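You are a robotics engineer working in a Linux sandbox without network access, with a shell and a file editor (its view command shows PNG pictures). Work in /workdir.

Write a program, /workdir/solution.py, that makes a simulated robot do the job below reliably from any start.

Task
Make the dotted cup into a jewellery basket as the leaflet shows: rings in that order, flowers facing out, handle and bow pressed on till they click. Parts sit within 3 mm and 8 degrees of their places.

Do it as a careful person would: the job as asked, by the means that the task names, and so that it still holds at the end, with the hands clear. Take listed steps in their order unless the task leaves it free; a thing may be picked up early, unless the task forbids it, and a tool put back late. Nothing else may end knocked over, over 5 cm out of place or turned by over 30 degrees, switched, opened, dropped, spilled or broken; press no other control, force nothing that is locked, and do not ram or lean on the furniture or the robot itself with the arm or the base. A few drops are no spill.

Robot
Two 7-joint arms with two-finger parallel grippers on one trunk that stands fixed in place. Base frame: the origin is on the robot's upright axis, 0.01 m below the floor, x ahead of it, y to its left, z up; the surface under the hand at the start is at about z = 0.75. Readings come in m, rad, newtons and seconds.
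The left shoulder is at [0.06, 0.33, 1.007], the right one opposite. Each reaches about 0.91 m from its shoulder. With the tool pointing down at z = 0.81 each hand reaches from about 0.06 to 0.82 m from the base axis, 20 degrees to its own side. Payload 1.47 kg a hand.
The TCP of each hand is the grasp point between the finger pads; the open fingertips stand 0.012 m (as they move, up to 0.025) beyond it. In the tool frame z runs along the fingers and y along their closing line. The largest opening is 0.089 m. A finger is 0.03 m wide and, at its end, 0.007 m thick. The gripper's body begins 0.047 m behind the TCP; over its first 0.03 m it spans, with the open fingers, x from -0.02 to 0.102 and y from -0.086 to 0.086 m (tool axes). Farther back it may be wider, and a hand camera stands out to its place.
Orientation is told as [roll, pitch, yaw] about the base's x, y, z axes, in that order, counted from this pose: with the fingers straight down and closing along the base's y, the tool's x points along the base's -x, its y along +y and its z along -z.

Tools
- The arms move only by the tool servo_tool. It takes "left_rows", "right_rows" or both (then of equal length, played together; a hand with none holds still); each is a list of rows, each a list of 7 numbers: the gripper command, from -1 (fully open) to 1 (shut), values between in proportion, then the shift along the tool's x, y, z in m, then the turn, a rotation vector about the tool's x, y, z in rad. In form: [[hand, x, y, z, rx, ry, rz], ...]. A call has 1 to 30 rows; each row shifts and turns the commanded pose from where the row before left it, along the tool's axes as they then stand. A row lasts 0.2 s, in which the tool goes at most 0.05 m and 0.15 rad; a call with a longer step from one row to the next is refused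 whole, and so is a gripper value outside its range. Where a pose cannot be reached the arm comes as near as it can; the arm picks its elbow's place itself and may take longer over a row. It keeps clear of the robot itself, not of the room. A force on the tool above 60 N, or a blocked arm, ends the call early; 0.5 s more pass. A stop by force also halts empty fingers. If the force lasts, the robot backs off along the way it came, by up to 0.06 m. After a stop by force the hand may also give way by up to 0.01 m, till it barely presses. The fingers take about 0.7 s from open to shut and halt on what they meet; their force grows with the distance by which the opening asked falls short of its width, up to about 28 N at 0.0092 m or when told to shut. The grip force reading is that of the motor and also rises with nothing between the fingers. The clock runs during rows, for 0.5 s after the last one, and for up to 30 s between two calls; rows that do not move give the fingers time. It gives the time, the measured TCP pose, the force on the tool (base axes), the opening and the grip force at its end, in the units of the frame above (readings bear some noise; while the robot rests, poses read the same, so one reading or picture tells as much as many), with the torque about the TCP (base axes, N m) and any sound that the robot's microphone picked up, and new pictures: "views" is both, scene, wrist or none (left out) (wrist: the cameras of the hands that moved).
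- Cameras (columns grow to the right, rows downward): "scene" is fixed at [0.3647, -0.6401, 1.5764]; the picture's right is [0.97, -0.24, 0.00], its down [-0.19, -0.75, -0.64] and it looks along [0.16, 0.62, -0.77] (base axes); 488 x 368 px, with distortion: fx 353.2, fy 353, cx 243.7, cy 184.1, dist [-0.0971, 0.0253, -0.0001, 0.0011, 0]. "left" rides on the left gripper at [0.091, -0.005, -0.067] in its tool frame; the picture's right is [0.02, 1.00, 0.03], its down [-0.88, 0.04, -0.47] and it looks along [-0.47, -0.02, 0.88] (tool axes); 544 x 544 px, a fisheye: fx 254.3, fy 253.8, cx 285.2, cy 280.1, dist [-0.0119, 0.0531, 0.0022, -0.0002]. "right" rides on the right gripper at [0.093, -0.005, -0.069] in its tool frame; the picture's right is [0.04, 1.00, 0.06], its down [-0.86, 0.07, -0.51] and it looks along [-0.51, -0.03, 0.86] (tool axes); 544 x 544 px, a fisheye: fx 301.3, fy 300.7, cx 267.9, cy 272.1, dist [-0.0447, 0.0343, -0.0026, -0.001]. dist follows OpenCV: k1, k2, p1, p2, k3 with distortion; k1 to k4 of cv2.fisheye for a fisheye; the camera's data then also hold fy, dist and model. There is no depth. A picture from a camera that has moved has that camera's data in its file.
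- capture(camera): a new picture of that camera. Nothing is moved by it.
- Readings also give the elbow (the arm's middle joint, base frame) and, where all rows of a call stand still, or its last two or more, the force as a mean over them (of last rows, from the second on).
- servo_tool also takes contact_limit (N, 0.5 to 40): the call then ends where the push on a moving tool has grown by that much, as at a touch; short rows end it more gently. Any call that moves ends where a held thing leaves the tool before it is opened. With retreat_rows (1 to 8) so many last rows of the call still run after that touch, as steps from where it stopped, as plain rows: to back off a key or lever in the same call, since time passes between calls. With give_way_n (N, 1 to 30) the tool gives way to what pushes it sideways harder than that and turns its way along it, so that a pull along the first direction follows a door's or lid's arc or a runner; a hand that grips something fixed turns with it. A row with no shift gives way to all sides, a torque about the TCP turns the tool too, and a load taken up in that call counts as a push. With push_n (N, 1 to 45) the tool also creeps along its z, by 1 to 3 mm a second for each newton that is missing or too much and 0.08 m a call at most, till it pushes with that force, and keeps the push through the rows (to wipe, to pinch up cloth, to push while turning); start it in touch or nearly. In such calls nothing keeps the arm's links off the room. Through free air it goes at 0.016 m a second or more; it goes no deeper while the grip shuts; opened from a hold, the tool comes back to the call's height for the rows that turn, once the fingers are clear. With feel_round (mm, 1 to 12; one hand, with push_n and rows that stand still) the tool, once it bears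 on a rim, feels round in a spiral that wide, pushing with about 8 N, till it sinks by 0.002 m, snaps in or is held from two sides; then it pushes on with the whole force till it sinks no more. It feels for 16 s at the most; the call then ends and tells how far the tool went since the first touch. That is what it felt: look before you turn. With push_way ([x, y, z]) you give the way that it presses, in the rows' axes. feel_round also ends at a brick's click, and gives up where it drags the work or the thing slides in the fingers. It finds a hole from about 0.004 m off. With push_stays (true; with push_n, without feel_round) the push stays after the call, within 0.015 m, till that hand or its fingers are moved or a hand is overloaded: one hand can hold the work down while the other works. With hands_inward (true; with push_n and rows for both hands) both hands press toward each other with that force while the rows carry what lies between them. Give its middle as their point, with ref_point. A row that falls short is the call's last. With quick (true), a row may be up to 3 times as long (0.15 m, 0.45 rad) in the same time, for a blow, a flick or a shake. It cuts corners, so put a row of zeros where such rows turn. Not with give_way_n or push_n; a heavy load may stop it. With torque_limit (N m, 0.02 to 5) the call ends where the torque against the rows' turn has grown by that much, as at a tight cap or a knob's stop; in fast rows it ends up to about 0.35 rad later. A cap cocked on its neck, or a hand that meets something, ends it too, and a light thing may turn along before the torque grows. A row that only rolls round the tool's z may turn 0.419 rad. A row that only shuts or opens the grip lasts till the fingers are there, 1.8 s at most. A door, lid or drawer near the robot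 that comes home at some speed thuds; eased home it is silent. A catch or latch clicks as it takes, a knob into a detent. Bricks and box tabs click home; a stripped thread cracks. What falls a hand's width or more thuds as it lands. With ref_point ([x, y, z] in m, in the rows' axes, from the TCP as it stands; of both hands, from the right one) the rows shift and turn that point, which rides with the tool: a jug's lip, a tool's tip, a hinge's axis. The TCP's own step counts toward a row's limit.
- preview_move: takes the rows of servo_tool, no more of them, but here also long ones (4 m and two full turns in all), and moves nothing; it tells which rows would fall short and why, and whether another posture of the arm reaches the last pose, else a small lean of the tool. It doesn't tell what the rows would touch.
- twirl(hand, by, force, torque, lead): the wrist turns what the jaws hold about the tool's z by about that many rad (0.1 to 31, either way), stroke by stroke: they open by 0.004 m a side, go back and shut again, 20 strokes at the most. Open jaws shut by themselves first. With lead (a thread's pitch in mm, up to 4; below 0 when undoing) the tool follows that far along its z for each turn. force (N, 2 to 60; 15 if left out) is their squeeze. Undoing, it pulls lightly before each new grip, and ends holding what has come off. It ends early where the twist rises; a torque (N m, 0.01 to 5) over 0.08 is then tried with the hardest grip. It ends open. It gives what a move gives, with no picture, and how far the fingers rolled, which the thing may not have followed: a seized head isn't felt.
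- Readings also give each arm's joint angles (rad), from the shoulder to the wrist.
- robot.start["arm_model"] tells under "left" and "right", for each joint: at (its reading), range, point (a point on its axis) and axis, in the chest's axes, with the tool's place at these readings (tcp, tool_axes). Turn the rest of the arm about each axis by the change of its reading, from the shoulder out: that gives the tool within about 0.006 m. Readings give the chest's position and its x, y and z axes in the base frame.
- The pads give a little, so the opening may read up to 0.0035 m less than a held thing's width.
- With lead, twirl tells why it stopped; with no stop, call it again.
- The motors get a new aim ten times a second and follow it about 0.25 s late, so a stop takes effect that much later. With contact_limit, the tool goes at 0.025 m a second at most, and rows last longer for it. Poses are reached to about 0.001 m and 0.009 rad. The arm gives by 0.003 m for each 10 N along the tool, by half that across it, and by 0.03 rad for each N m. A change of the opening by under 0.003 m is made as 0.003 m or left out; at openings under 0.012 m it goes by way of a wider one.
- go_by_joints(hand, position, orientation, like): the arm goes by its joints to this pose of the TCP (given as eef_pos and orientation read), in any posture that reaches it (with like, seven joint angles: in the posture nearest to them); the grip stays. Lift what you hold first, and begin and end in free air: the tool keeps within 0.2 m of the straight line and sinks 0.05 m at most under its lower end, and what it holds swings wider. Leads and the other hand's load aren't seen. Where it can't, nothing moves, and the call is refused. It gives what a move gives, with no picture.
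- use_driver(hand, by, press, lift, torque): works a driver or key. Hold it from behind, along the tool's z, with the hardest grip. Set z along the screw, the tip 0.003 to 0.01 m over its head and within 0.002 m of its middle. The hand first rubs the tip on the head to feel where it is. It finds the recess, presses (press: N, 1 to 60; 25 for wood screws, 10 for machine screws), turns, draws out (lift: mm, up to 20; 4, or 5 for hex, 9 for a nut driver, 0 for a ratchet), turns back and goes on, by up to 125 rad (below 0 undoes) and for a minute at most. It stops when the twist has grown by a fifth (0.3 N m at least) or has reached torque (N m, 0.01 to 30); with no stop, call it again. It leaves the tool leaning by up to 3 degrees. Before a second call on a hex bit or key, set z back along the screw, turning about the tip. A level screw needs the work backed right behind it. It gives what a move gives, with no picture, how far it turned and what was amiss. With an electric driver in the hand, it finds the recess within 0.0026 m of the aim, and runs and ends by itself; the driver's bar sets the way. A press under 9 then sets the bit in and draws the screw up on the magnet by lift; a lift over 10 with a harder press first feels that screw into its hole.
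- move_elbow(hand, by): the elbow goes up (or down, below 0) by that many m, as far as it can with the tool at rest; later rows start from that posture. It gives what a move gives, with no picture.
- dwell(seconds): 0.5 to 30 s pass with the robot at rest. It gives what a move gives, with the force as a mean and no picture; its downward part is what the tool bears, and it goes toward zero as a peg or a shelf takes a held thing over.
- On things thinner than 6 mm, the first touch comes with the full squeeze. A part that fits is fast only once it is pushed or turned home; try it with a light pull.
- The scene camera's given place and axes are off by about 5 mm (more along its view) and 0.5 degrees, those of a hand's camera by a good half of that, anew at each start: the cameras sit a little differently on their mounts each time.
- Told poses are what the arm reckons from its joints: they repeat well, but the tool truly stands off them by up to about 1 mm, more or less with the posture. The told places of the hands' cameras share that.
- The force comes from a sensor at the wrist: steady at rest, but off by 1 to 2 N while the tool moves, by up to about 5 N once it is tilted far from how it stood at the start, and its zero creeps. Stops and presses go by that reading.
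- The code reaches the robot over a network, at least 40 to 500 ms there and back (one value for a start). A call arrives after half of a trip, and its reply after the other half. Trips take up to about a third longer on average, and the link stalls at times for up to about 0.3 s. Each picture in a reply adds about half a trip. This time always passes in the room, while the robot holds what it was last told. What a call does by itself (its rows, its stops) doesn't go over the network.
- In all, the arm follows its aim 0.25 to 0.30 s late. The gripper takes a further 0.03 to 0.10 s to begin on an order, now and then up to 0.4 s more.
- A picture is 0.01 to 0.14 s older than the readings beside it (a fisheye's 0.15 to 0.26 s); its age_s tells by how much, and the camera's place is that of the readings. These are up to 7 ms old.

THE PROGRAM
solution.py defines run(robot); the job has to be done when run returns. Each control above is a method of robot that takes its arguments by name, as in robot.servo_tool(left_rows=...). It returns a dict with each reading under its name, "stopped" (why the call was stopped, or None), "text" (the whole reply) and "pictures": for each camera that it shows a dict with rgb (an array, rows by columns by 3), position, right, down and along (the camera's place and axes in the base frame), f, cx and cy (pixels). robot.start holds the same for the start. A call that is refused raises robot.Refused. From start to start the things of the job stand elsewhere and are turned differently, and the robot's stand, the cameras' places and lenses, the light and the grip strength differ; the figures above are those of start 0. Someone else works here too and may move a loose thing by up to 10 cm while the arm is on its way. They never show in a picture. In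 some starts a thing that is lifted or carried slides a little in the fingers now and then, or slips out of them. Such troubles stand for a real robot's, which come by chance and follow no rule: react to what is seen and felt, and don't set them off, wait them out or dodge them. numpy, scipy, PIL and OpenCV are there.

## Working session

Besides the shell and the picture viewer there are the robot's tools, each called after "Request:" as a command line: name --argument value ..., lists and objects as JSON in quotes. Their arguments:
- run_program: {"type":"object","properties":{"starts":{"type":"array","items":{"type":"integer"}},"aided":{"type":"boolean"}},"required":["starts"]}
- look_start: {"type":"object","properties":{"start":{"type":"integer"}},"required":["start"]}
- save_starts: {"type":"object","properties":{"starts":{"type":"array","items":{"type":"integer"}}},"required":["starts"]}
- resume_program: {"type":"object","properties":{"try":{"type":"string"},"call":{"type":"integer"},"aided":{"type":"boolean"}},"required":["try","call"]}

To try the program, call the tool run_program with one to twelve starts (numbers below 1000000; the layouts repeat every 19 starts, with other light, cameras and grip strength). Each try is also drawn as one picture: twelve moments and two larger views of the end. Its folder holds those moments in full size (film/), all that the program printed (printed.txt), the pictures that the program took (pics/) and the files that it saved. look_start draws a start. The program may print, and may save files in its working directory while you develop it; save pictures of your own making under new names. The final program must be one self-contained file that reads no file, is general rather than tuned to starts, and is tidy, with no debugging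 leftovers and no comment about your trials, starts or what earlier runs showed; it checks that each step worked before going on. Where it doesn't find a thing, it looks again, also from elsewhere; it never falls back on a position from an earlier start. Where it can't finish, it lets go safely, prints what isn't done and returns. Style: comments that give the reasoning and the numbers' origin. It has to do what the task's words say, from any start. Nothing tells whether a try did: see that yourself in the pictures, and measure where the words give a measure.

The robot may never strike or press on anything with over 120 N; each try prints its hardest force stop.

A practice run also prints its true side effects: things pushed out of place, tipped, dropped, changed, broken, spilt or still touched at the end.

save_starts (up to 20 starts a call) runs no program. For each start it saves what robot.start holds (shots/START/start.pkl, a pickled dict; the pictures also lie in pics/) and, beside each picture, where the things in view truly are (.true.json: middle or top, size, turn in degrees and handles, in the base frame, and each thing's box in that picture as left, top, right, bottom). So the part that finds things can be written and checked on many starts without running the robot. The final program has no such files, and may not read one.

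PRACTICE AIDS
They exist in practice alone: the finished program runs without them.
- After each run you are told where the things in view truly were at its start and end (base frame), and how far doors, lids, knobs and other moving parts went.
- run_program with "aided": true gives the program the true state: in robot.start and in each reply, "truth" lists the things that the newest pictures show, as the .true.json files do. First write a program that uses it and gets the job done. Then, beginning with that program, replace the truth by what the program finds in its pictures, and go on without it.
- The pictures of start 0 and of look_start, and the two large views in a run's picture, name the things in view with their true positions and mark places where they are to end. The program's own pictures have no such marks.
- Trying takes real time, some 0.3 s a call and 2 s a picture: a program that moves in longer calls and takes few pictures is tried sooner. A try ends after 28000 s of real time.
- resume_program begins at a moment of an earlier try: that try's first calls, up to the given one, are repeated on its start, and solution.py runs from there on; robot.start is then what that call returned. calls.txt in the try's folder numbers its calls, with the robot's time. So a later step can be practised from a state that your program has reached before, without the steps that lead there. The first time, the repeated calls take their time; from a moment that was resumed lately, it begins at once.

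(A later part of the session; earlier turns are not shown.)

```bash
cd /workdir && cat src/80_job.py
```

```text
# ---------------------------------------------------------------- the job

WORK_SPOT = np.array([0.38, 0.0])  # both hands reach it from all sides


def free_spot(bench, name, wish, room):
    """The place on the bare table near the wished one that has about this much room around it."""
    spots = np.mgrid[0.3:0.5:0.01, -0.4:0.4:0.02, :1].reshape(3, -1).T + Z * bench.table
    gaps = np.min([body.distance(spots + Z * 2 * MM) + (0.04 if body.name in BOARDS else 0)
                   for body in bench.standing(name)], 0)
    return spots[np.argmin(np.linalg.norm(spots[:, :2] - wish, axis=1) + 3 * np.maximum(room - gaps, 0))]


def fetch_cup(bench):
    """Stands the cup before the robot, its sockets to the left and right, and measures it there."""
    bench.inspect(CUP)
    spot = shift(free_spot(bench, CUP, WORK_SPOT, 0.13))
    if apart(bench.cup.pose, spot)[0] > 0.03:
        ways = (plan(bench, bench.cup, [spot @ turn(Z * (yaw - 90) * DEG)]) for yaw in (0, 20, -20, 45, -45))
        way = next(filter(None, ways), None)
        if not way:
            raise Setback('no hand can bring the cup nearer')
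        take(bench.cup, way)
        set_down(way.arm, way.goal)
        bench.cup.pose = frame(Z, bench.cup.pose[:3, 0], bench.under(bench.cup))
    bench.gauge()


def entry(bench, name):
    """From the part's place to where it is just clear of the basket and starts its way in."""
    if name == POST:
        way = (0, 7, CUP_HEIGHT)  # off the middle, for its disc is as wide as the gap between the sockets
    elif name in RINGS:
        way = Z * (CUP_FLOOR + POST_HEIGHT + 4 - bench.cup.inward(release(bench, name)[:3, 3])[2] / MM)
    elif name in PEGS:
        return release(bench, name)[:3, 2] * (PEG_SLOT + 3) * MM * bench.size
    else:
        way = Z * (SOCKET_DEPTH + 3 if name == HANDLE else CLIP_DEPTH + ROD_RADIUS + 4)
    return bench.cup.pose[:3, :3] @ way * MM * bench.size


def release(bench, name):
    """The pose at which the fingers let the part go."""
    pose = bench.place_of(name).pose
    if name in RINGS:  # the fingers don't fit any deeper into the cup, so the first two drop a little
        return above(pose, max(bench.cup.outward(Z * 19 * MM)[2] - pose[2, 3], 1.5 * MM))
    if name in PEGS:   # in line with the wall, and just short of bearing on the rim, which would jolt the cup
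        top = shift(Z * PEG_SLOT * MM * bench.size)
        return above(pose @ top @ turn(X * 2 * DEG) @ inverse(top), 0.5 * MM)
    return pose


def goals_of(bench, name):
    return spun(release(bench, name), 360 if name in PEGS else 180 if name in (HANDLE, BOW) else 15)


def lay_ready(bench, body, goals, hover):
    """Puts a part that lies awkwardly down again, nearer and turned so that it can be taken right."""
    spot = free_spot(bench, body.name, (0.4, 0.2 * bench.nearer_arm(body).side), 0.12)
    lies = [RESTS[body.name][body.name == HANDLE][0], -body.pose[2, :3] * (body.name != HANDLE)]
    offers = []
    for staged in resting(body.name, spot, body.size)[::3]:
        if any(-staged.pose[2, :3] @ down > 0.95 for down in lies):
            onward = plan(bench, staged, goals, hover)
            way = onward and plan(bench, body, spun(staged.pose, 15 if is_round(staged) else 360))
            if way:
                offers.append((2 * onward.grip.cost + way.grip.cost, way))
    if not offers:
        raise Setback(f'no hand can take the {body.name} as it lies')
    way = min(offers, key=lambda offer: offer[0])[1]
    take(body, way)
    set_down(way.arm, way.goal)


def pick_up(bench, name, hover):
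    """Takes the part in a grip with which it can be put in its place; gives the arm."""
    for _ in range(3):
        bench.inspect(name)
        way = plan(bench, bench.things[name], goals_of(bench, name), hover)
        if way:
            take(bench.things[name], way)
            return way.arm
        lay_ready(bench, bench.things[name], goals_of(bench, name), hover)
    raise Setback(f'no hand can put the {name} in its place')


def watch(arm, pose, way_in):
    """Takes the other camera to where it sees the part's lower end, from across this camera's view."""
    tool, other = shift(way_in) @ pose @ arm.grasp, arm.other
    part, = arm.load(tool)
    points = part.outward(part.shape.cloud[part.shape.cloud[:, 2] < 8 * MM][::4])
    spot, hand = Body(part.shape, part.pose, 0.01), arm.hand(tool)
    own, back = (heading(place - spot.middle) for place in ((tool @ arm.bracket)[:3, 3], other.shoulder))

    def merit(side):
        seen = 1 - hand.hides(points, spot.middle + 0.17 * side, 3 * MM).mean()
        return seen * (0.6 + abs(np.sin(heading(side) - own))) + 0.4 * np.cos(heading(side) - back)

    lean = 48 if part.name in RINGS else 62  # the post's top shows only from steeply above
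    sides = [carry(turn(Z * (back + angle * DEG)) @ turn(Y * lean * DEG), Z) for angle in range(-100, 101, 20)]
    other.open_up()
    if not other.look_at(spot, sorted(sides, key=merit, reverse=True), (0.15, 0.18, 0.22),
                         [arm.hand(stop) for stop in descent(pose @ arm.grasp, way_in[2] + HOVER)[::2]]):
        raise Setback(f'the {other.name} hand gets no view of the {part.name}')


def align(arm, spin):
    """Holds the part at the start of its way in, as both hands' cameras see it and the basket."""
    bench, name = arm.bench, arm.held.name
    for _ in range(4):
        views = [arm.view(), arm.other.view()]
        bench.review(views)
        part = sight_load(arm, views)
        # Fitted together, part and basket share each picture's error, which then drops out.
        loose = {part: leeway(MM, 2 * DEG), bench.cup: leeway((MM, MM, 0.5 * MM), (0, 0, DEG))}
        post = [bench.in_basket(POST, bench.seated[POST])] if name in RINGS else []
        fit(views, {**loose, **dict.fromkeys(post, leeway(MM, 0))}, bench.standing(CUP, POST), 0.5 * MM,
            reaches=(2, 1, 1))
        for body in post:
            bench.note_seated(body)
        arm.grasp = inverse(part.pose) @ arm.tool
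        goal = shift(entry(bench, name)) @ release(bench, name) @ spin
        if is_round(part):
            goal = frame(goal[:3, 2], part.pose[:3, 0], goal[:3, 3])
        distance, angle = apart(arm.load(arm.aim)[0].pose, goal)
        NOTE('align', name, (goal - arm.load(arm.aim)[0].pose)[:3, 3] / MM, angle / DEG)
        if arm.line(goal @ arm.grasp, 3 * MM, contact_limit=3) > 2 * MM:
            raise Setback(f'the {name} met something above the basket')
        if distance < 0.8 * MM and angle < 2 * DEG:
            break


def press(arm, most):
    """Pushes down step by step till it clicks, the force is at its most or the part slides; then eases off."""
    bench, start = arm.bench, arm.tool[2, 3]
    bench.settle()
    rest = arm.reading('force')[2]
    while not bench.clicked and arm.reading('force')[2] - rest < most and start - arm.tool[2, 3] < 5 * MM:
        if arm.line(above(arm.aim, -MM), 0.6 * MM):  # arm and fingers give by about 0.7 mm a newton
            break
    NOTE('press', bench.clicked, arm.reading('force')[2] - rest, (start - arm.tool[2, 3]) / MM)
    arm.line(above(arm.aim, arm.tool[2, 3] - arm.aim[2, 3]), MM)


def push_handle_home(arm):
    """Presses on the handle's top with the shut fingertips, whose groove keeps them on the rod."""
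    handle = arm.bench.place_of(HANDLE)
    top = handle.outward(Z * (HANDLE_HEIGHT + ROD_RADIUS) * MM) + Z * fingertip(0)
    tool = min((frame(-Z, side * handle.pose[:3, 0], top) for side in (1, -1)),
               key=lambda pose: apart(pose, arm.tool)[1])
    arm.jaws(0)
    arm.go(above(tool, 0.015), descent(tool, 0.015))
    arm.line(above(tool, -2 * MM), MM, contact_limit=3)
    press(arm, 48)
    arm.rise(HOVER)


def insert(arm):
    """Runs the part down its way in, presses it home if it clicks, and lets it go."""
    bench, name, start = arm.bench, arm.held.name, arm.aim
    way_in = entry(bench, name)
    beyond = 3 * MM if name in (POST, HANDLE, BOW) else 0  # these go on till they bear
    goal = shift(-way_in - unit(way_in) * beyond) @ start
    bench.clicked = False
    short = arm.line(goal, MM, contact_limit=2.5) - beyond
    NOTE('insert', name, short / MM, bench.clicked)
    if short < 4 * MM and name in (HANDLE, BOW):
        press(arm, 11 if name == HANDLE else 45)  # beyond 11 N the thin rod may jerk through the pads
    if short >= 4 * MM or name == BOW and not bench.clicked:
        arm.line(start, 2 * MM)
        raise Setback(f'the {name} did not go home')
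    let_go(arm)
    bench.note_seated(bench.place_of(name))


def sits(bench, name, views):
    """Whether the views show the part within 2.5 mm of its place; a peg, anywhere along the rim."""
    bench.review(views)
    place = bench.in_basket(name, bench.seated[name])
    others = [body for body in bench.around(place) if body.name != CUP]
    others.append(Body(SHAPES[CUP], bench.cup.pose, bench.size, CUP))
    part = seek(views, [place], 2 * MM, [0], leeway(MM, 2 * DEG), others)
    NOTE('sits', name, part.match, (part.middle - place.middle) / MM)
    if name in RINGS:
        bench.note_seated(part)
    return part.match > 0.45 and np.linalg.norm(part.middle - place.middle) < (3.5 if name in RINGS else 2.5) * MM


def basket_views(bench):
    arm = min(bench.arms, key=lambda arm: np.linalg.norm(arm.tool[:3, 3] - bench.cup.middle))
    return arm.close_ups(bench.cup, (0, 10), (-60, 35), (60, 35))


def confirm(bench, name, views=None):
    """Checks that the part is in its place, if in doubt by close-ups. If it isn't, it counts as lost."""
    if views and sits(bench, name, views) or sits(bench, name, basket_views(bench)):
        return True
    place = bench.place_of(name)
    del bench.seated[name]
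    bench.things[name] = Body(SHAPES[name], place.pose, bench.size, name)
    bench.cup.shape = CUP_WITH_HANDLE if HANDLE in bench.seated else SHAPES[CUP]
    return False


def install(bench, name):
    """One go at putting a part in its place, from whatever state the last go has left."""
    if not bench.cup.match:
        bench.inspect(CUP)
    part = bench.things.get(name)
    if part and not part.match and bench.from_cup(part) < 0.05 and name != BOW:
        bench.note_seated(bench.place_of(name))  # dropped over the basket, it may have fallen right
        bench.clicked = False
    if name not in bench.seated or not confirm(bench, name):
        hover = entry(bench, name)[2] + 0.015
        arm = next((arm for arm in bench.arms if arm.held), None) or pick_up(bench, name, hover)
        end = stance(arm, Grip(0, arm.grasp, arm.width), goals_of(bench, name), bench.standing(),
                     (4 * MM,), hover, (2.5 * MM, MM, -0.5 * MM))
        if not end:
            set_down(arm, arm.held.pose)
            raise Setback(f'the {name} sits wrongly in the fingers')
        spin = inverse(release(bench, name)) @ end[0]
        bring(arm, end[0], hover)
        watch(arm, end[0], entry(bench, name))
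        align(arm, spin)
        insert(arm)
        arm.open_up()
        if not confirm(bench, name, [arm.view(), arm.other.view()]):
            raise Setback(f'the {name} did not stay in its place')
    if name == HANDLE and not bench.clicked:
        push_handle_home(min(bench.arms, key=lambda arm: np.linalg.norm(arm.tool[:3, 3] - bench.cup.middle)))
        if not bench.clicked:
            raise Setback('the handle did not click')


def strays(bench, limit):
    """The loose parts that sit more than the limit beside their places, each with its place."""
    found = []
    for name in (POST, *PEGS):
        if name in bench.seated and not (name == POST and HANDLE in bench.seated):
            part, goal = bench.in_basket(name, bench.seated[name]), bench.place_of(name)
            off = goal.inward(part.middle) - goal.shape.middle
            twist = abs(rotvec(inverse(goal.pose) @ part.pose)[2]) / (3.2 * DEG) * MM
            if (np.hypot(*off[:2]) - 0.6 * MM if name == POST else max(abs(off[0]), twist)) > limit:
                found.append((part, goal))
    return found


def true_up(bench):
    """Sets the post and the pegs right again if they have slid: lifts them a little and moves them."""
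    limit = (2 if HANDLE in bench.seated else 1.2) * MM
    for _ in range(4):
        if strays(bench, limit):
            bench.review(basket_views(bench))
        if not strays(bench, limit):
            return
        part, goal = strays(bench, limit)[0]
        way = plan(bench, part, spun(part.pose) if is_round(part) else [part.pose])
        if not way:
            raise Setback(f'no hand can set the {part.name} right')
        move = shift(goal.middle - part.middle) if is_round(part) else goal.pose @ inverse(part.pose)
        take_hold(part, way)
        tool = move @ way.arm.aim
        way.arm.line(above(tool, way.arm.aim[2, 3] - tool[2, 3] + 0.7 * MM), 0.7 * MM)
        let_go(way.arm)
    raise Setback(f'the {part.name} does not stay in its place')


def draw_back(bench, empty):
    """After a setback the hands go up and aside; if empty, what they hold goes back where it was."""
    bench.settle()
    for arm in sorted(bench.arms, key=lambda arm: bool(arm.held)):
        if arm.held and arm.held.name in bench.seated:
            let_go(arm)
        if arm.hand_room(arm.tool, [body for body in bench.standing() if body.match or body.name not in bench.things]) < 0.015:
            arm.line(above(arm.aim, 0.05), 4 * MM, contact_limit=10)
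        if arm.held and (empty or arm.held.name == CUP):
            set_down(arm, arm.held.pose)
        if not arm.held or not bench.cup.match:
            arm.park()


def persist(bench, step, *arguments):
    """Gives a step five goes. A part in the hand is kept for one more go before it is taken anew."""
    for go in range(5):
        try:
            if go:
                draw_back(bench, empty=go % 2 == 0)
            return step(bench, *arguments)
        except Setback as setback:
            print(f'Setback: {setback}.')
            NOTE('SETBACK', setback)
            last = setback
    raise last


def make_basket(bench):
    persist(bench, Bench.survey)
    order = persist(bench, Bench.read_leaflet)
    persist(bench, fetch_cup)
    persist(bench, Bench.tell_rings_apart)
    for name in (POST, *order, *PEGS, HANDLE, BOW):
        TAG(name)
        persist(bench, install, name)
        persist(bench, true_up)
```

```bash
cd /workdir && cat src/60_bench.py
```

```text
# ---------------------------------------------------------------- what stands where

def seat(name, rings_below=0):
    """A part's place in the cup's frame, at size 1, as the leaflet shows it."""
    if name in PEGS:
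        # Halfway between the sockets. The flower's weight leans a peg 8 degrees outward.
        side = turn(Z * np.pi * (name == WHITE_PEG))
        return side @ shift(np.array([0, 36, 35.2]) * MM) @ turn(-X * 8 * DEG)
    levels = {POST: CUP_FLOOR, HANDLE: CUP_HEIGHT - SOCKET_DEPTH,
              BOW: CUP_HEIGHT - SOCKET_DEPTH + HANDLE_HEIGHT - CLIP_DEPTH}
    return shift(Z * levels.get(name, CUP_FLOOR + DISC_HEIGHT + RING_HEIGHT * rings_below) * MM)


class Bench:
    """The robot, and what it knows of the things before it. A thing with match 0 is lost."""

    def __init__(self, robot):
        self.robot, self.readings, self.settled, self.clicked = robot, robot.start, True, False
        self.table, self.size = 0.75, 1.0  # till the cup has been measured
        self.things, self.heaps = {}, []   # what stands on the table
        self.seated = {}                   # what is in the basket, with its pose in the cup's frame
        self.misses, self.surveys = [], 0  # where a close look did not find what a survey had
        self.arms = self.left, self.right = Arm(self, 'left'), Arm(self, 'right')

    def call(self, control, **arguments):
        try:
            reply = getattr(self.robot, control)(**arguments)
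        except self.robot.Refused as refusal:
            raise Setback(f'{control} was refused: {refusal}') from None
        self.clicked |= any(sound in str(reply.get('heard')) for sound in ('snap', 'click'))
        if control != 'capture':
            self.readings, self.settled = reply, control == 'dwell'
            for arm in self.arms:
                arm.check_hold()
        return reply

    def settle(self):
        if not self.settled:
            self.call('dwell', seconds=0.5)

    @property
    def cup(self):
        return self.things[CUP]

    def place_of(self, name):
        """The part as it should sit in the basket."""
        rings = [ring for ring in self.seated if ring in RINGS] + [name]
        pose = seat(name, rings.index(name))
        pose[:3, 3] *= self.size
        if name in RINGS:
            pose[:2, 3] = self.seated[POST][:2, 3]
        return self.in_basket(name, pose)

    def in_basket(self, name, pose):
        return Body(ALOFT[name], self.cup.pose @ pose, self.size, name)

    def note_seated(self, part):
        self.things.pop(part.name, None)
        self.seated[part.name] = inverse(self.cup.pose) @ part.pose
        if part.name == HANDLE:
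            self.cup.shape = CUP_WITH_HANDLE  # one rigid thing from here on

    def standing(self, *but):
        """Everything but these and what the hands hold."""
        parts = [self.in_basket(name, pose) for name, pose in self.seated.items()
                 if CUP in self.things and name != HANDLE]
        return [body for body in [*self.things.values(), *parts] if body.name not in but] + self.heaps

    def around(self, body, within=0.06):
        others = self.standing() + self.left.load() + self.right.load()
        return [other for other in others if other.name != body.name
                and other.distance(body.middle[None])[0] < body.radius + within]

    def nearer_arm(self, body):
        return min(self.arms, key=lambda arm: np.linalg.norm(body.middle - arm.shoulder) + bool(arm.held))

    def under(self, body):
        return np.r_[body.middle[:2], self.table]

    def from_cup(self, body):
        return np.linalg.norm(self.under(body) - self.under(self.cup))

    # -- finding things

    def survey(self):
        """Looks the table over, each time from other places, and finds what is not where it was."""
        offset = carry(turn(Z * 2.4 * self.surveys), (0.04, 0, 0.01)) * bool(self.surveys)
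        self.surveys += 1
        for arm in self.arms:
            arm.park()
        views = [view for arm in self.arms if not arm.held for view in arm.tour(offset)]
        in_use = [*self.seated] + [arm.held.name for arm in self.arms if arm.held]
        # The most telling shapes come first: what they explain can't be taken for a later one.
        names = LEAFLET, CUP, *BOARDS, POST, HANDLE, *RINGS, BOW, YELLOW_PEG, WHITE_PEG
        wanted = [name for name in names if name not in in_use and not self.still_there(name, views)]
        for k, name in enumerate(wanted):
            self.locate(name, views, self.standing(*wanted[k:]))
        self.heaps = []
        self.heaps = Chart(views, self.table, self.standing()).heaps()

    def still_there(self, name, views):
        body = self.things.get(name)
        if body is None or not body.match:
            return False
        if name == LEAFLET:
            return body.match > 0.7
        return any(arm.held for arm in self.arms) or weigh(
            nearest(views, body.middle), body.at(body.pose), leeway(MM, DEG), self.around(body)) > 0.45

    def locate(self, name, views, known):
        """Notes the likeliest place of the thing in these views."""
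        if name == LEAFLET:
            body = find_leaflet([view for view in views if view.pose[2, 2] > -0.9], self.table)
            if body.match > 0.7 and CUP not in self.things:
                self.table = body.pose[2, 3]
        elif name == CUP:
            body = find_cup(views, self.table, [other for other in known if other.name not in self.seated])
        elif name in BOARDS:
            body = find_board(views, name, Chart(views, self.table, known), self.size)
        else:
            body = self.likeliest(name, views, known)
        NOTE('locate', name, body and body.match, body and body.middle)
        if body and body.match > 0.3:
            self.note_cup(body) if name == CUP else self.things.update({name: body})

    def note_cup(self, cup):
        """The cup looks the same after half a turn: its y keeps to its side, at first the far one."""
        old = self.things.get(CUP)
        if cup.pose[:3, 1] @ (old.pose[:3, 1] if old else X) < 0:
            cup.pose = cup.pose @ turn(Z * np.pi)
        if old:
            cup.shape, cup.size = old.shape, self.size
        else:
            self.table, self.size = cup.pose[2, 3], cup.size
        self.things[CUP] = cup

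    def likeliest(self, name, views, known):
        chart = Chart(views, self.table, known)
        spots, heaps = chart.spots(SHAPES[name].radius, 12 if name == POST else 6), chart.heaps()
        board, holders = (RING_BOARD, STUDS) if name in RINGS else (TRIM_BOARD, [BLOCK] * (name == HANDLE))
        if board in self.things:
            spots = [self.things[board].outward(np.r_[at, 0] * MM) for at in holders] + spots

        def credit(body):
            """Folds of cloth, a place tried in vain and another part's place all speak against it."""
            doubts = [heap.distance(body.middle[None])[0] < 0.01 for heap in heaps]
            doubts += [what == name and np.linalg.norm(where - body.middle) < 0.015
                       for what, where in self.misses]
            doubts += [4 * (np.linalg.norm(other.middle - body.middle) < 0.012)
                       for other in known if other.name not in BOARDS]
            return body.match - 0.25 * sum(doubts)

        found = []
        for spot in spots:
            found.append(find_part(views, name, spot, self.size, known))
            if credit(found[-1]) > 0.7:
                break
        return max((body for body in found if credit(body) > 0.1), key=credit, default=None)

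    def search(self, name, near):
        """Looks for a lost thing: if near, only around where it was, from twice a close-up's distance."""
        if near and name in self.things:
            old = self.things[name]
            spot = Body(old.shape, shift(self.under(old)), 0.01, name)
            views = self.nearer_arm(spot).close_ups(spot, (0, 0), (-70, 30), (70, 30), distances=(0.3, 0.34))
            self.locate(name, views, self.standing(name))
            self.things[name].match *= self.things[name].match > 0.5
        else:
            self.survey()

    def inspect(self, name):
        """Finds the thing and tells for sure how it lies, by close-ups from three sides."""
        searches = iter((True, False, False))
        while True:
            body = self.things.get(name)
            if body and body.match:
                views = self.nearer_arm(body).close_ups(body, (0, 10), (-50, 42), (50, 42))
                found = self.make_out(body, views)
                NOTE('inspect', name, found.match, found.middle)
                if found.match > (0.45 if name == CUP else 0.5):
                    self.things[name] = found
                    return views
                self.misses.append((name, body.middle))
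                body.match = 0
            near = next(searches, None)
            if near is None:
                raise Setback(f'the {name} is nowhere to be seen')
            self.search(name, near)

    def make_out(self, body, views):
        for board in self.around(body, 0.02):
            if board.name in BOARDS:
                play = leeway((2 * MM, 2 * MM, MM), (0, 0, DEG))
                fit(views, {board: play}, self.around(board, 0), 0.5 * MM)
        if body.name == CUP:
            turns = [body.at(body.pose @ turn(Z * angle * DEG)) for angle in range(-84, 91, 6)]
            return seek(views, turns, 0.012, [0], leeway(2 * MM, (0, 0, 4 * DEG)), self.around(body))
        return find_part(views, body.name, self.under(body), self.size, self.standing(body.name))

    def gauge(self):
        """Close-ups of the cup from all round settle the cameras' mounts, the size and the table's height."""
        cups = []
        for arm in self.arms:
            cup = self.cup.at(self.cup.pose)
            views = arm.close_ups(cup, (0, 50), (90, 45), (180, 40), (-90, 45), (0, 0))
            play = leeway(3 * MM, (0, 0, 4 * DEG), 0.01)
            weigh(views, cup, play, reaches=(8, 6, 4, 3, 2))
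            if min(weigh([view], cup.at(cup.pose), leeway(2 * MM, 0)) for view in views) < 0.45:
                raise Setback('the cup is not where it was')
            cup.match = arm.fit_mount(views + arm.finger_views, {cup: play}, leeway(3 * MM, DEG))
            cups.append(cup)
        self.size = np.mean([cup.size for cup in cups])
        cup.pose = rigid(cup.pose[:3, :3], np.mean([cup.pose[:3, 3] for cup in cups], 0))
        self.things[CUP], self.table = cup, cup.pose[2, 3]
        for name, body in self.things.items():
            body.size = self.size if name != LEAFLET else 1

    def read_leaflet(self):
        """The order of the rings, from a close-up of each pair of their steps."""
        if LEAFLET not in self.things or self.things[LEAFLET].match < 0.7:
            self.survey()
        if LEAFLET not in self.things:
            raise Setback('the leaflet is nowhere to be seen')
        leaflet, views = self.things[LEAFLET], []
        for pair in (ICONS[:2], ICONS[2:]):
            spot = Body(SHAPES[CUP], shift(leaflet.outward(carry(SHEET, np.mean(pair, 0)) * MM)), 0.01)
            arm, front = self.nearer_arm(spot), -leaflet.pose[:3, 1]
            arm.other.park()
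            arm.look_at(spot, [front + Z * up for up in (0.6, 1, 0.3)], (0.17, 0.22, 0.3))
            views.append(arm.view())
        if weigh(views, leaflet, leeway(4 * MM, DEG), reaches=(8, 6, 4, 3, 2, 1)) < 0.5:
            raise Setback('the leaflet is not where it was')
        leaflet.match = 1
        return read_ring_order(views, leaflet)

    def tell_rings_apart(self):
        """From straight above they all just glare, so their sides are compared."""
        samples = []
        for name in RINGS:
            views, ring = self.inspect(name), self.things[name]
            sides = ring.outward(ring.shape.skin[np.abs(ring.shape.skin[:, 1, 2]) < 0.5, 0])
            samples.append([(view, sides[view.clear(sides, ring, self.around(ring))]) for view in views[-2:]])
        for ring, name in zip([self.things[name] for name in RINGS], name_rings(samples)):
            self.things[name], ring.name = ring, name

    def review(self, views):
        """Finds anew how the cup stands, and how the post and the pegs sit, for they can slide."""
        cup = self.cup
        turns = [cup.at(cup.pose @ turn(Z * angle * DEG)) for angle in range(-12, 13, 4)]
        play = leeway((1.5 * MM, 1.5 * MM, 0.5 * MM), (0, 0, 2 * DEG))
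        found = seek(views, turns, 8 * MM, [0], play, self.around(cup), keep=3)
        NOTE('review cup', found.match, (found.pose - cup.pose)[:3, 3] / MM, heading(found.pose[:3, 0]) / DEG)
        if found.match < 0.35:
            cup.match = 0
            raise Setback('the cup is not where it was')
        self.things[CUP] = found
        for name in {POST, *PEGS} & {*self.seated}:
            part = self.place_of(name)
            if name == POST:
                guesses, span, play = [part], 7 * MM, leeway(MM, (DEG, DEG, 0))
            else:
                guesses = [self.in_basket(name, turn(Z * angle * DEG) @ inverse(found.pose) @ part.pose)
                           for angle in range(-40, 41, 2)]
                span, play = MM, leeway(0.7 * MM, 2 * DEG)
            part = seek(views, guesses, span, [0], play, self.around(part), keep=4)
            NOTE('review', name, part.match, (inverse(found.pose) @ part.pose)[:3, 3] / MM / self.size, rotvec(inverse(self.place_of(name).pose) @ part.pose) / DEG)
            if part.match > 0.45:
                self.note_seated(part)
```

```bash
cd /workdir && cat src/50_arm.py
```

```text
# ---------------------------------------------------------------- the arms

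class Setback(Exception):
    """A step went wrong in a way that a fresh look and another go may mend."""


# Link offsets and joint ranges, from the arm model with all joints turned back to zero.
UPPER_ARM, FOREARM, WRIST = np.array([(0.0525, 0, 0.293), (-0.0775, 0, 0.3425), (-0.076, 0, 0.247)])
JOINT_RANGES = np.array([(-3.05, 3.05), (-2.02, 2.06), (-3.05, 3.05), (-0.05, 3.16),
                         (-3.05, 3.05), (-1.66, 3.11), (-3.05, 3.05)])
WIDEST = 0.0888
FINGERS_DOWN = rigid(np.diag([-1.0, 1.0, -1.0]))  # the pose from which orientations are told
FAR_ENOUGH = 0.03
# Where each camera looks the table over from: x, y to its own side, z, and the tool's outward tilt.
STATIONS = [(0.66, 0.35, 1.05, 28), (0.66, 0.12, 1.05, 25), (0.5, 0.12, 1.15, 65),
            (0.52, 0.14, 1.05, 32), (0.52, 0.4, 1.05, 32)]


def clearance(a, b):
    """The gap between two bodies, as far as it matters."""
    small, large = sorted((a, b), key=lambda body: body.radius)
    if (np.linalg.norm(a.middle - b.middle) - a.radius - b.radius > FAR_ENOUGH
            or large.distance(small.middle[None])[0] - small.radius > FAR_ENOUGH):
        return FAR_ENOUGH
    gap = large.distance(small.outward(small.shape.cloud)).min()
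    if not -2 * MM < gap < 8 * MM:
        return gap
    edges = np.vstack([large.shape.corners, large.shape.edges[:, 0]])
    return min(gap, small.distance(large.outward(edges)).min())


class Arm:
    """One arm: its kinematics, its moves among the known things, and its camera."""

    def __init__(self, bench, name):
        self.bench, self.name, self.side = bench, name, 1 if name == 'left' else -1
        self.shoulder = np.array([0.06, 0.33 * self.side, 1.007])
        self.senses = np.array([-self.side, 1] * 4)[:7]
        self.aim, self.command = self.tool, np.clip(1 - 2 * self.opening / WIDEST, -1, 1)
        # The held body, the tool's pose in its frame, and the opening at which the fingers hold it.
        self.held, self.grasp, self.width = None, None, 0.0
        # The camera's told pose on the hand, and how far its true pose is found to be from that.
        self.bracket = inverse(self.tool) @ View(bench.readings['pictures'][name]).pose
        self.fix, self.finger_views = np.eye(4), []

    @property
    def other(self):
        return next(arm for arm in self.bench.arms if arm is not self)

    def reading(self, what):
        return np.array(self.bench.readings[f'{self.name}_{what}'], float)

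    @property
    def tool(self):
        axes = Rotation.from_euler('xyz', self.reading('orientation')).as_matrix()
        return rigid(axes, self.reading('eef_pos')) @ FINGERS_DOWN

    @property
    def joints(self):
        return self.reading('joint angles')

    @property
    def opening(self):
        return float(self.reading('gripper_width'))

    def hand(self, tool=None, opening=None):
        shape = hand_shape(round((self.opening if opening is None else opening) / MM * 2.5) / 2.5)
        return Body(shape, self.tool if tool is None else tool)

    def load(self, tool=None):
        """What the hand holds, where it is with the tool at that pose."""
        tool = self.tool if tool is None else tool
        return [self.held.at(tool @ inverse(self.grasp))] if self.held else []

    def check_hold(self):
        """Fingers that were told to shut close up at once when the thing is gone."""
        if self.held and self.opening < self.width - max(2.5 * MM, 0.3 * self.width):
            (body,), self.held, self.aim = self.load(), None, self.tool
            self.bench.things[body.name] = Body(SHAPES[body.name], body.pose, body.size, body.name)
            raise Setback(f'the {body.name} slipped out of the fingers')

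    # -- kinematics

    def forward(self, joints):
        """The tool's pose, and balls (x, y, z, radius) that enclose the arm down to the flange."""
        q = joints * self.senses
        upper = shift(self.shoulder) @ turn(Z * q[0]) @ turn(Y * q[1]) @ turn(Z * q[2])
        fore = upper @ shift(UPPER_ARM) @ turn(Y * q[3])
        wrist = fore @ shift(FOREARM) @ turn(Z * q[4]) @ turn(Y * q[5])
        centres = np.vstack([carry(upper, [UPPER_ARM / 2, UPPER_ARM]),
                             carry(fore, [FOREARM - Z * back for back in (0.26, 0.17, 0.09, 0)]),
                             carry(wrist, [WRIST - Z * back for back in (0.28, 0.23, 0.18)])])
        radii = [0.08, 0.09, 0.07, 0.06, 0.06, 0.075, 0.055, 0.055, 0.05]
        return wrist @ shift(WRIST) @ turn(Z * (q[6] + np.pi)), np.c_[centres, radii]

    def postures(self, tool, spare=0.12, bend=0):
        """The elbow-up postures with joint 3 at zero that reach this pose, the nearest first.

        Once joint 7 is chosen, the wrist's place and so joints 1, 2 and 4 follow. The right
        choices are those that leave the axis of joint 6 square to the forearm. bend is the sign
        that joint 6 must have: with something in the hand, the robot refuses to flip the wrist.
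        """
        upper, fore = np.linalg.norm(UPPER_ARM), np.linalg.norm(FOREARM)
        x, y, z, place = tool[:3].T

        def given(q7):
            cos, sin = np.cos(q7)[:, None], np.sin(q7)[:, None]
            x6, y6 = sin * y - cos * x, -sin * x - cos * y
            span = place - WRIST[0] * x6 - WRIST[2] * z - self.shoulder
            length, q1 = np.linalg.norm(span, axis=1), heading(span.T)
            pitch = np.arccos(span[:, 2] / length)
            up, down = (np.arccos(np.clip((a * a + length ** 2 - b * b) / (2 * a * length), -1, 1))
                        for a, b in ((upper, fore), (fore, upper)))
            q2 = pitch - up - np.arctan2(UPPER_ARM[0], UPPER_ARM[2])
            slope = (pitch + down - np.arctan2(FOREARM[0], FOREARM[2]))[:, None]
            out = unit(span * (1, 1, 0))
            x4, z4 = np.cos(slope) * out - np.sin(slope) * Z, np.sin(slope) * out + np.cos(slope) * Z
            y4 = out[:, [1, 0, 2]] * (-1, 1, 0)
            q5 = np.arctan2(-(y6 * x4).sum(1), (y6 * y4).sum(1))
            q6 = np.arctan2(-(x6 * z4).sum(1), z4 @ z)
            joints = np.c_[q1, q2, 0 * q1, slope[:, 0] - q2, q5, q6, q7] * self.senses
            return (y6 * z4).sum(1), joints, length

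        grid = np.linspace(-np.pi, np.pi, 121)
        skew = given(grid)[0]
        k = np.nonzero((skew[:-1] > 0) != (skew[1:] > 0))[0]
        _, joints, length = given(grid[k] + (grid[1] - grid[0]) * skew[k] / (skew[k] - skew[k + 1]))
        good = ((joints > JOINT_RANGES[:, 0] + spare) & (joints < JOINT_RANGES[:, 1] - spare)).all(1)
        good &= (0.24 < length) & (length < upper + fore - 0.05 * spare)  # not folded, not stretched
        bend = np.sign(self.joints[5]) if self.held else bend
        return sorted(joints[good & (joints[:, 5] * bend >= 0.5 * spare * abs(bend))], key=self.effort)

    def effort(self, joints):
        return np.abs(joints - self.joints) @ (1, 1, 1, 1, 0.7, 0.7, 0.3)

    def strain(self, joints):
        """Grows toward the ends of the joints' ranges, and with a twisted wrist."""
        low, high = JOINT_RANGES.T
        return (((2 * joints - low - high) / (high - low)) ** 4).sum() + 0.2 * abs(joints[4])

    def follows(self, joints, tools):
        """Whether the arm passes smoothly from this posture through these nearby poses."""
        for tool in tools:
            near = [q for q in self.postures(tool, 0.06, np.sign(joints[5])) if np.abs(q - joints).max() < 0.45]
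            if not near:
                return False
            joints = near[0]
        return True

    # -- room to move

    def hand_room(self, tool, things, opening=None, loaded=True):
        movers = [self.hand(tool, opening)] + (self.load(tool) if loaded else [])
        return min([body.bottom - self.bench.table for body in movers]
                   + [clearance(body, thing) for body in movers for thing in things])

    def arm_room(self, joints, things):
        """The links keep 2 cm more from everything than the hand: the arm picks its own elbow."""
        balls = self.forward(joints)[1]
        heights = [balls[:, 2] - self.bench.table, np.hypot(*balls[:, :2].T) - 0.12]  # the trunk
        gaps = heights + [thing.distance(balls[:, :3]) for thing in things if thing.radius > 0.04]
        return (np.array(gaps) - balls[:, 3]).min() - 0.02

    def room_to_other(self, joints):
        other = self.other
        (tool, balls), (_, others) = self.forward(joints), other.forward(other.joints)
        hand, other_hand = self.hand(tool), other.hand()
        between = np.linalg.norm(balls[:, None, :3] - others[:, :3], axis=2)
        links = min((between - balls[:, 3:] - others[:, 3]).min(),
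                    (hand.distance(others[:, :3]) - others[:, 3]).min(),
                    (other_hand.distance(balls[:, :3]) - balls[:, 3]).min())
        return min([links - 0.02] + [clearance(a, b) - 0.005 for a in [hand] + self.load(tool)
                                     for b in [other_hand] + other.load()])

    def room(self, joints):
        things = self.bench.standing()
        return min(self.hand_room(self.forward(joints)[0], things), self.arm_room(joints, things),
                   self.room_to_other(joints))

    def route(self, goal):
        """Postures to pass on the way to this one: as low as will do, so that a slip does no harm."""
        def raised(joints, by):
            tool = self.forward(joints)[0]
            inward = unit((self.shoulder - tool[:3, 3]) * (1, 1, 0))
            near = [q for back in (0, 0.5) for q in self.postures(shift((Z + back * inward) * by) @ tool)
                    if np.abs(q - joints).max() < 0.4 + 4 * by]
            return near[:1]

        @functools.lru_cache(None)
        def free(a, b):
            a, b = np.array(a), np.array(b)
            sweep = np.abs(b - a) @ (0.6, 0.6, 0.4, 0.4, 0.25, 0.25, 0.1)  # m a rad, at the hand
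            shares = np.linspace(0, 1, int(sweep / 0.025) + 3)[1:]
            for share in sorted(shares, key=lambda s: s * 7 % 1):
                joints = a + share * (b - a)
                place = self.forward(joints)[0][:3, 3]
                need = min([0.02] + [room - 2 * MM + 0.1 * np.linalg.norm(place - end)
                                     for room, end in ends])
                if self.room(joints) < need:
                    return False
            return True

        start = self.joints
        ends = [(min(self.room(q), 0.012), self.forward(q)[0][:3, 3]) for q in (start, goal)]
        ways = [[]]
        for by in (0.03, 0.06, 0.1, 0.16, 0.24):
            up, down = raised(start, by), raised(goal, by)
            ways += [up, down, up + down]
        ways += [way[:1] + self.postures(self.home)[:1] + way[1:] for way in ways if len(way) == 2]
        for way in ways:
            stops = [tuple(q) for q in [start, *way, goal]]
            if all(free(a, b) for a, b in zip(stops, stops[1:])):
                return way + [goal]
        return None

    # -- moves

    @property
    def home(self):
        return shift([0.33, 0.36 * self.side, 1.0]) @ turn(Z * -self.side) @ FINGERS_DOWN

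    def go_by_joints(self, joints):
        tool = self.forward(joints)[0]
        angles = Rotation.from_matrix((tool @ FINGERS_DOWN)[:3, :3]).as_euler('xyz')
        reply = self.bench.call('go_by_joints', hand=self.name, position=tool[:3, 3].tolist(),
                                orientation=angles.tolist(), like=joints.tolist())
        self.aim = tool
        if reply['stopped'] or apart(self.tool, tool)[0] > 0.01:
            self.aim = self.tool
            raise Setback(f'the {self.name} arm did not get through')

    def travel(self, goal):
        """Goes to this posture if there is a free way, in legs short enough to keep to it."""
        way = self.route(goal)
        for a, b in zip([self.joints] + (way or []), way or []):
            legs = int(np.ceil((np.abs(b - a) / (0.8, 0.8, 0.8, 0.8, 1, 1, 2.5)).max() + 1e-6))
            for share in np.arange(1, legs + 1) / legs:
                self.go_by_joints(a + share * (b - a))
        return way is not None

    def go(self, tool, then=()):
        """Goes to this pose, in a posture from which the poses in then can follow."""
        postures = [q for q in self.postures(tool, bend=bool(then)) if self.follows(q, then)
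                    and self.arm_room(q, self.bench.standing()) > 0]
        if any(self.room_to_other(q) > 0.015 and self.travel(q) for q in postures):
            return
        if postures:
            self.other.park()
        if not any(self.travel(q) for q in postures):
            raise Setback(f'there is no free way for the {self.name} arm')

    def park(self):
        if apart(self.tool, self.home)[0] > 0.01:
            any(self.travel(q) for q in self.postures(self.home))
        self.open_up()

    def line(self, goal, step=0.012, **options):
        """Moves straight, by so much a row of 0.2 s; gives how far short of the goal it was stopped."""
        distance, angle = apart(self.aim, goal)  # rows count from the last aim, not from the reading
        count = int(max(distance / step, angle / 0.06)) + 1
        by, spin = (goal - self.aim)[:3, 3] / count, rotvec(inverse(self.aim) @ goal) / count
        rows = [[self.command, *by @ (self.aim @ turn(spin * k))[:3, :3], *spin] for k in range(count)]
        for batch in np.array_split(rows, (count + 29) // 30):
            reply = self.bench.call('servo_tool', **{f'{self.name}_rows': batch.tolist()}, **options)
            if reply['stopped'] or 'out of reach' in reply['text']:
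                on_line = shift(unit(by) * (unit(by) @ (self.tool - goal)[:3, 3])) @ goal
                touched = "on the row's line" in reply['text'] and angle < 0.5 * DEG
                self.aim = on_line if touched else self.tool
                return apart(self.aim, goal)[0]
        self.aim = goal
        return 0.0

    def rise(self, by):
        return self.line(shift(Z * by) @ self.aim)

    def jaws(self, opening, steps=1):
        last, self.command = self.command, np.clip(1 - 2 * opening / WIDEST, -1, 1)
        rows = np.zeros((steps, 7))
        rows[:, 0] = np.linspace(last, self.command, steps + 1)[1:]
        self.bench.call('servo_tool', **{f'{self.name}_rows': rows.tolist()})

    def open_up(self):
        """Gets the empty fingers out of the camera's way."""
        if not self.held and self.command > -1 and self.hand_room(self.tool, self.bench.standing(), WIDEST) > 5 * MM:
            self.jaws(WIDEST)

    # -- the camera

    def view(self):
        """A picture, once the arm has settled: it is up to 0.26 s older than its readings."""
        self.bench.settle()
        picture = self.bench.call('capture', camera=self.name)['pictures'][self.name]
        return View(picture, self.fix, [self.hand(), self.other.hand()])

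    def fit_mount(self, views, loose, play, **options):
        before = views[0].pose
        shares = fit(views, loose, mount=play, **options)
        self.fix = self.fix @ inverse(before) @ views[0].pose
        return shares[0]

    def sight_fingers(self):
        """The camera sits some mm off its told place; the hand's own fingers show by how much."""
        views = self.finger_views = [self.view()]
        self.fit_mount(views, {}, leeway(5 * MM, 0), slack=0, reaches=(14, 12, 10, 8, 6, 4, 3, 2))
        for opening in (0.05, 0.02):
            self.jaws(opening)
            views.append(self.view())
        self.fit_mount(views, {}, leeway(5 * MM, 0.05 * DEG), slack=0)
        self.jaws(WIDEST)

    def tour(self, offset):
        """Pictures of this arm's half of the table."""
        views = []
        for x, y, z, tilt in STATIONS:
            pose = turn(-Y * tilt * DEG) @ turn(Z * np.pi) @ FINGERS_DOWN
            with contextlib.suppress(Setback):
                self.go(shift(offset + (x, y * self.side, z) - (pose @ self.bracket)[:3, 3]) @ pose)
                if not self.finger_views:
                    self.sight_fingers()
                views.append(self.view())
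        self.park()
        return views

    def close_ups(self, body, *outlooks, distances=(0.15, 0.19)):
        """Pictures of the body; an outlook is (degrees round from this arm's side, off the vertical)."""
        views, back = [], heading(self.shoulder - body.middle)
        self.open_up()
        if np.linalg.norm([body.middle, self.tool[:3, 3]] - self.other.tool[:3, 3], axis=1).min() < 0.35:
            self.other.park()
        for around, off in outlooks:
            sides = [carry(turn(Z * (back + (around + more) * DEG)) @ turn(Y * lean * DEG), Z)
                     for lean in (off, 25) for more in (0, 30, -30, 60, -60)]
            if self.look_at(body, sides, distances):
                views.append(self.view())
        if not views:
            raise Setback(f'the {self.name} hand gets no view of the {body.name}')
        return views

    def look_at(self, body, sides, distances, shun=()):
        """Takes the camera to where it sees the body well, from the first of the sides if it can."""
        things, offers = self.bench.standing() + list(shun), []
        aims = [(5, 0), (25, 0), (10, -22), (10, 22)]  # degrees above and beside the picture's middle
        for (rank, side), distance, roll, (up, aside) in itertools.product(
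                enumerate(unit(sides)), distances, range(0, 360, 30), aims):
            camera = frame(-side, (0.6, 0.8, 0), body.middle + side * distance)
            camera = camera @ turn(Z * roll * DEG) @ turn((-up * DEG, aside * DEG, 0))
            tool = camera @ inverse(self.bracket @ self.fix)
            height = tool[2, 3] - self.bench.table
            if tool[2, 2] < -0.2 and height > 0.04:
                cost = 0.8 * rank + 40 * distance + bool(aside) + 40 * max(0.09 - height, 0)
                offers += [(cost + self.effort(q), q, tool, camera[:3, 3]) for q in self.postures(tool)]
        points = body.outward(body.shape.cloud[::len(body.shape.cloud) // 40 + 1])
        tries = 0
        for _, joints, tool, eye in sorted(offers, key=lambda offer: offer[0]):
            if (tries < 6 and self.hand(tool).hides(points, eye, 0).mean() < 0.1
                    and self.hand_room(tool, things) > 0.015 and self.room(joints) > 0.015):
                tries += 1
                if self.travel(joints):
                    return True
        return False
```

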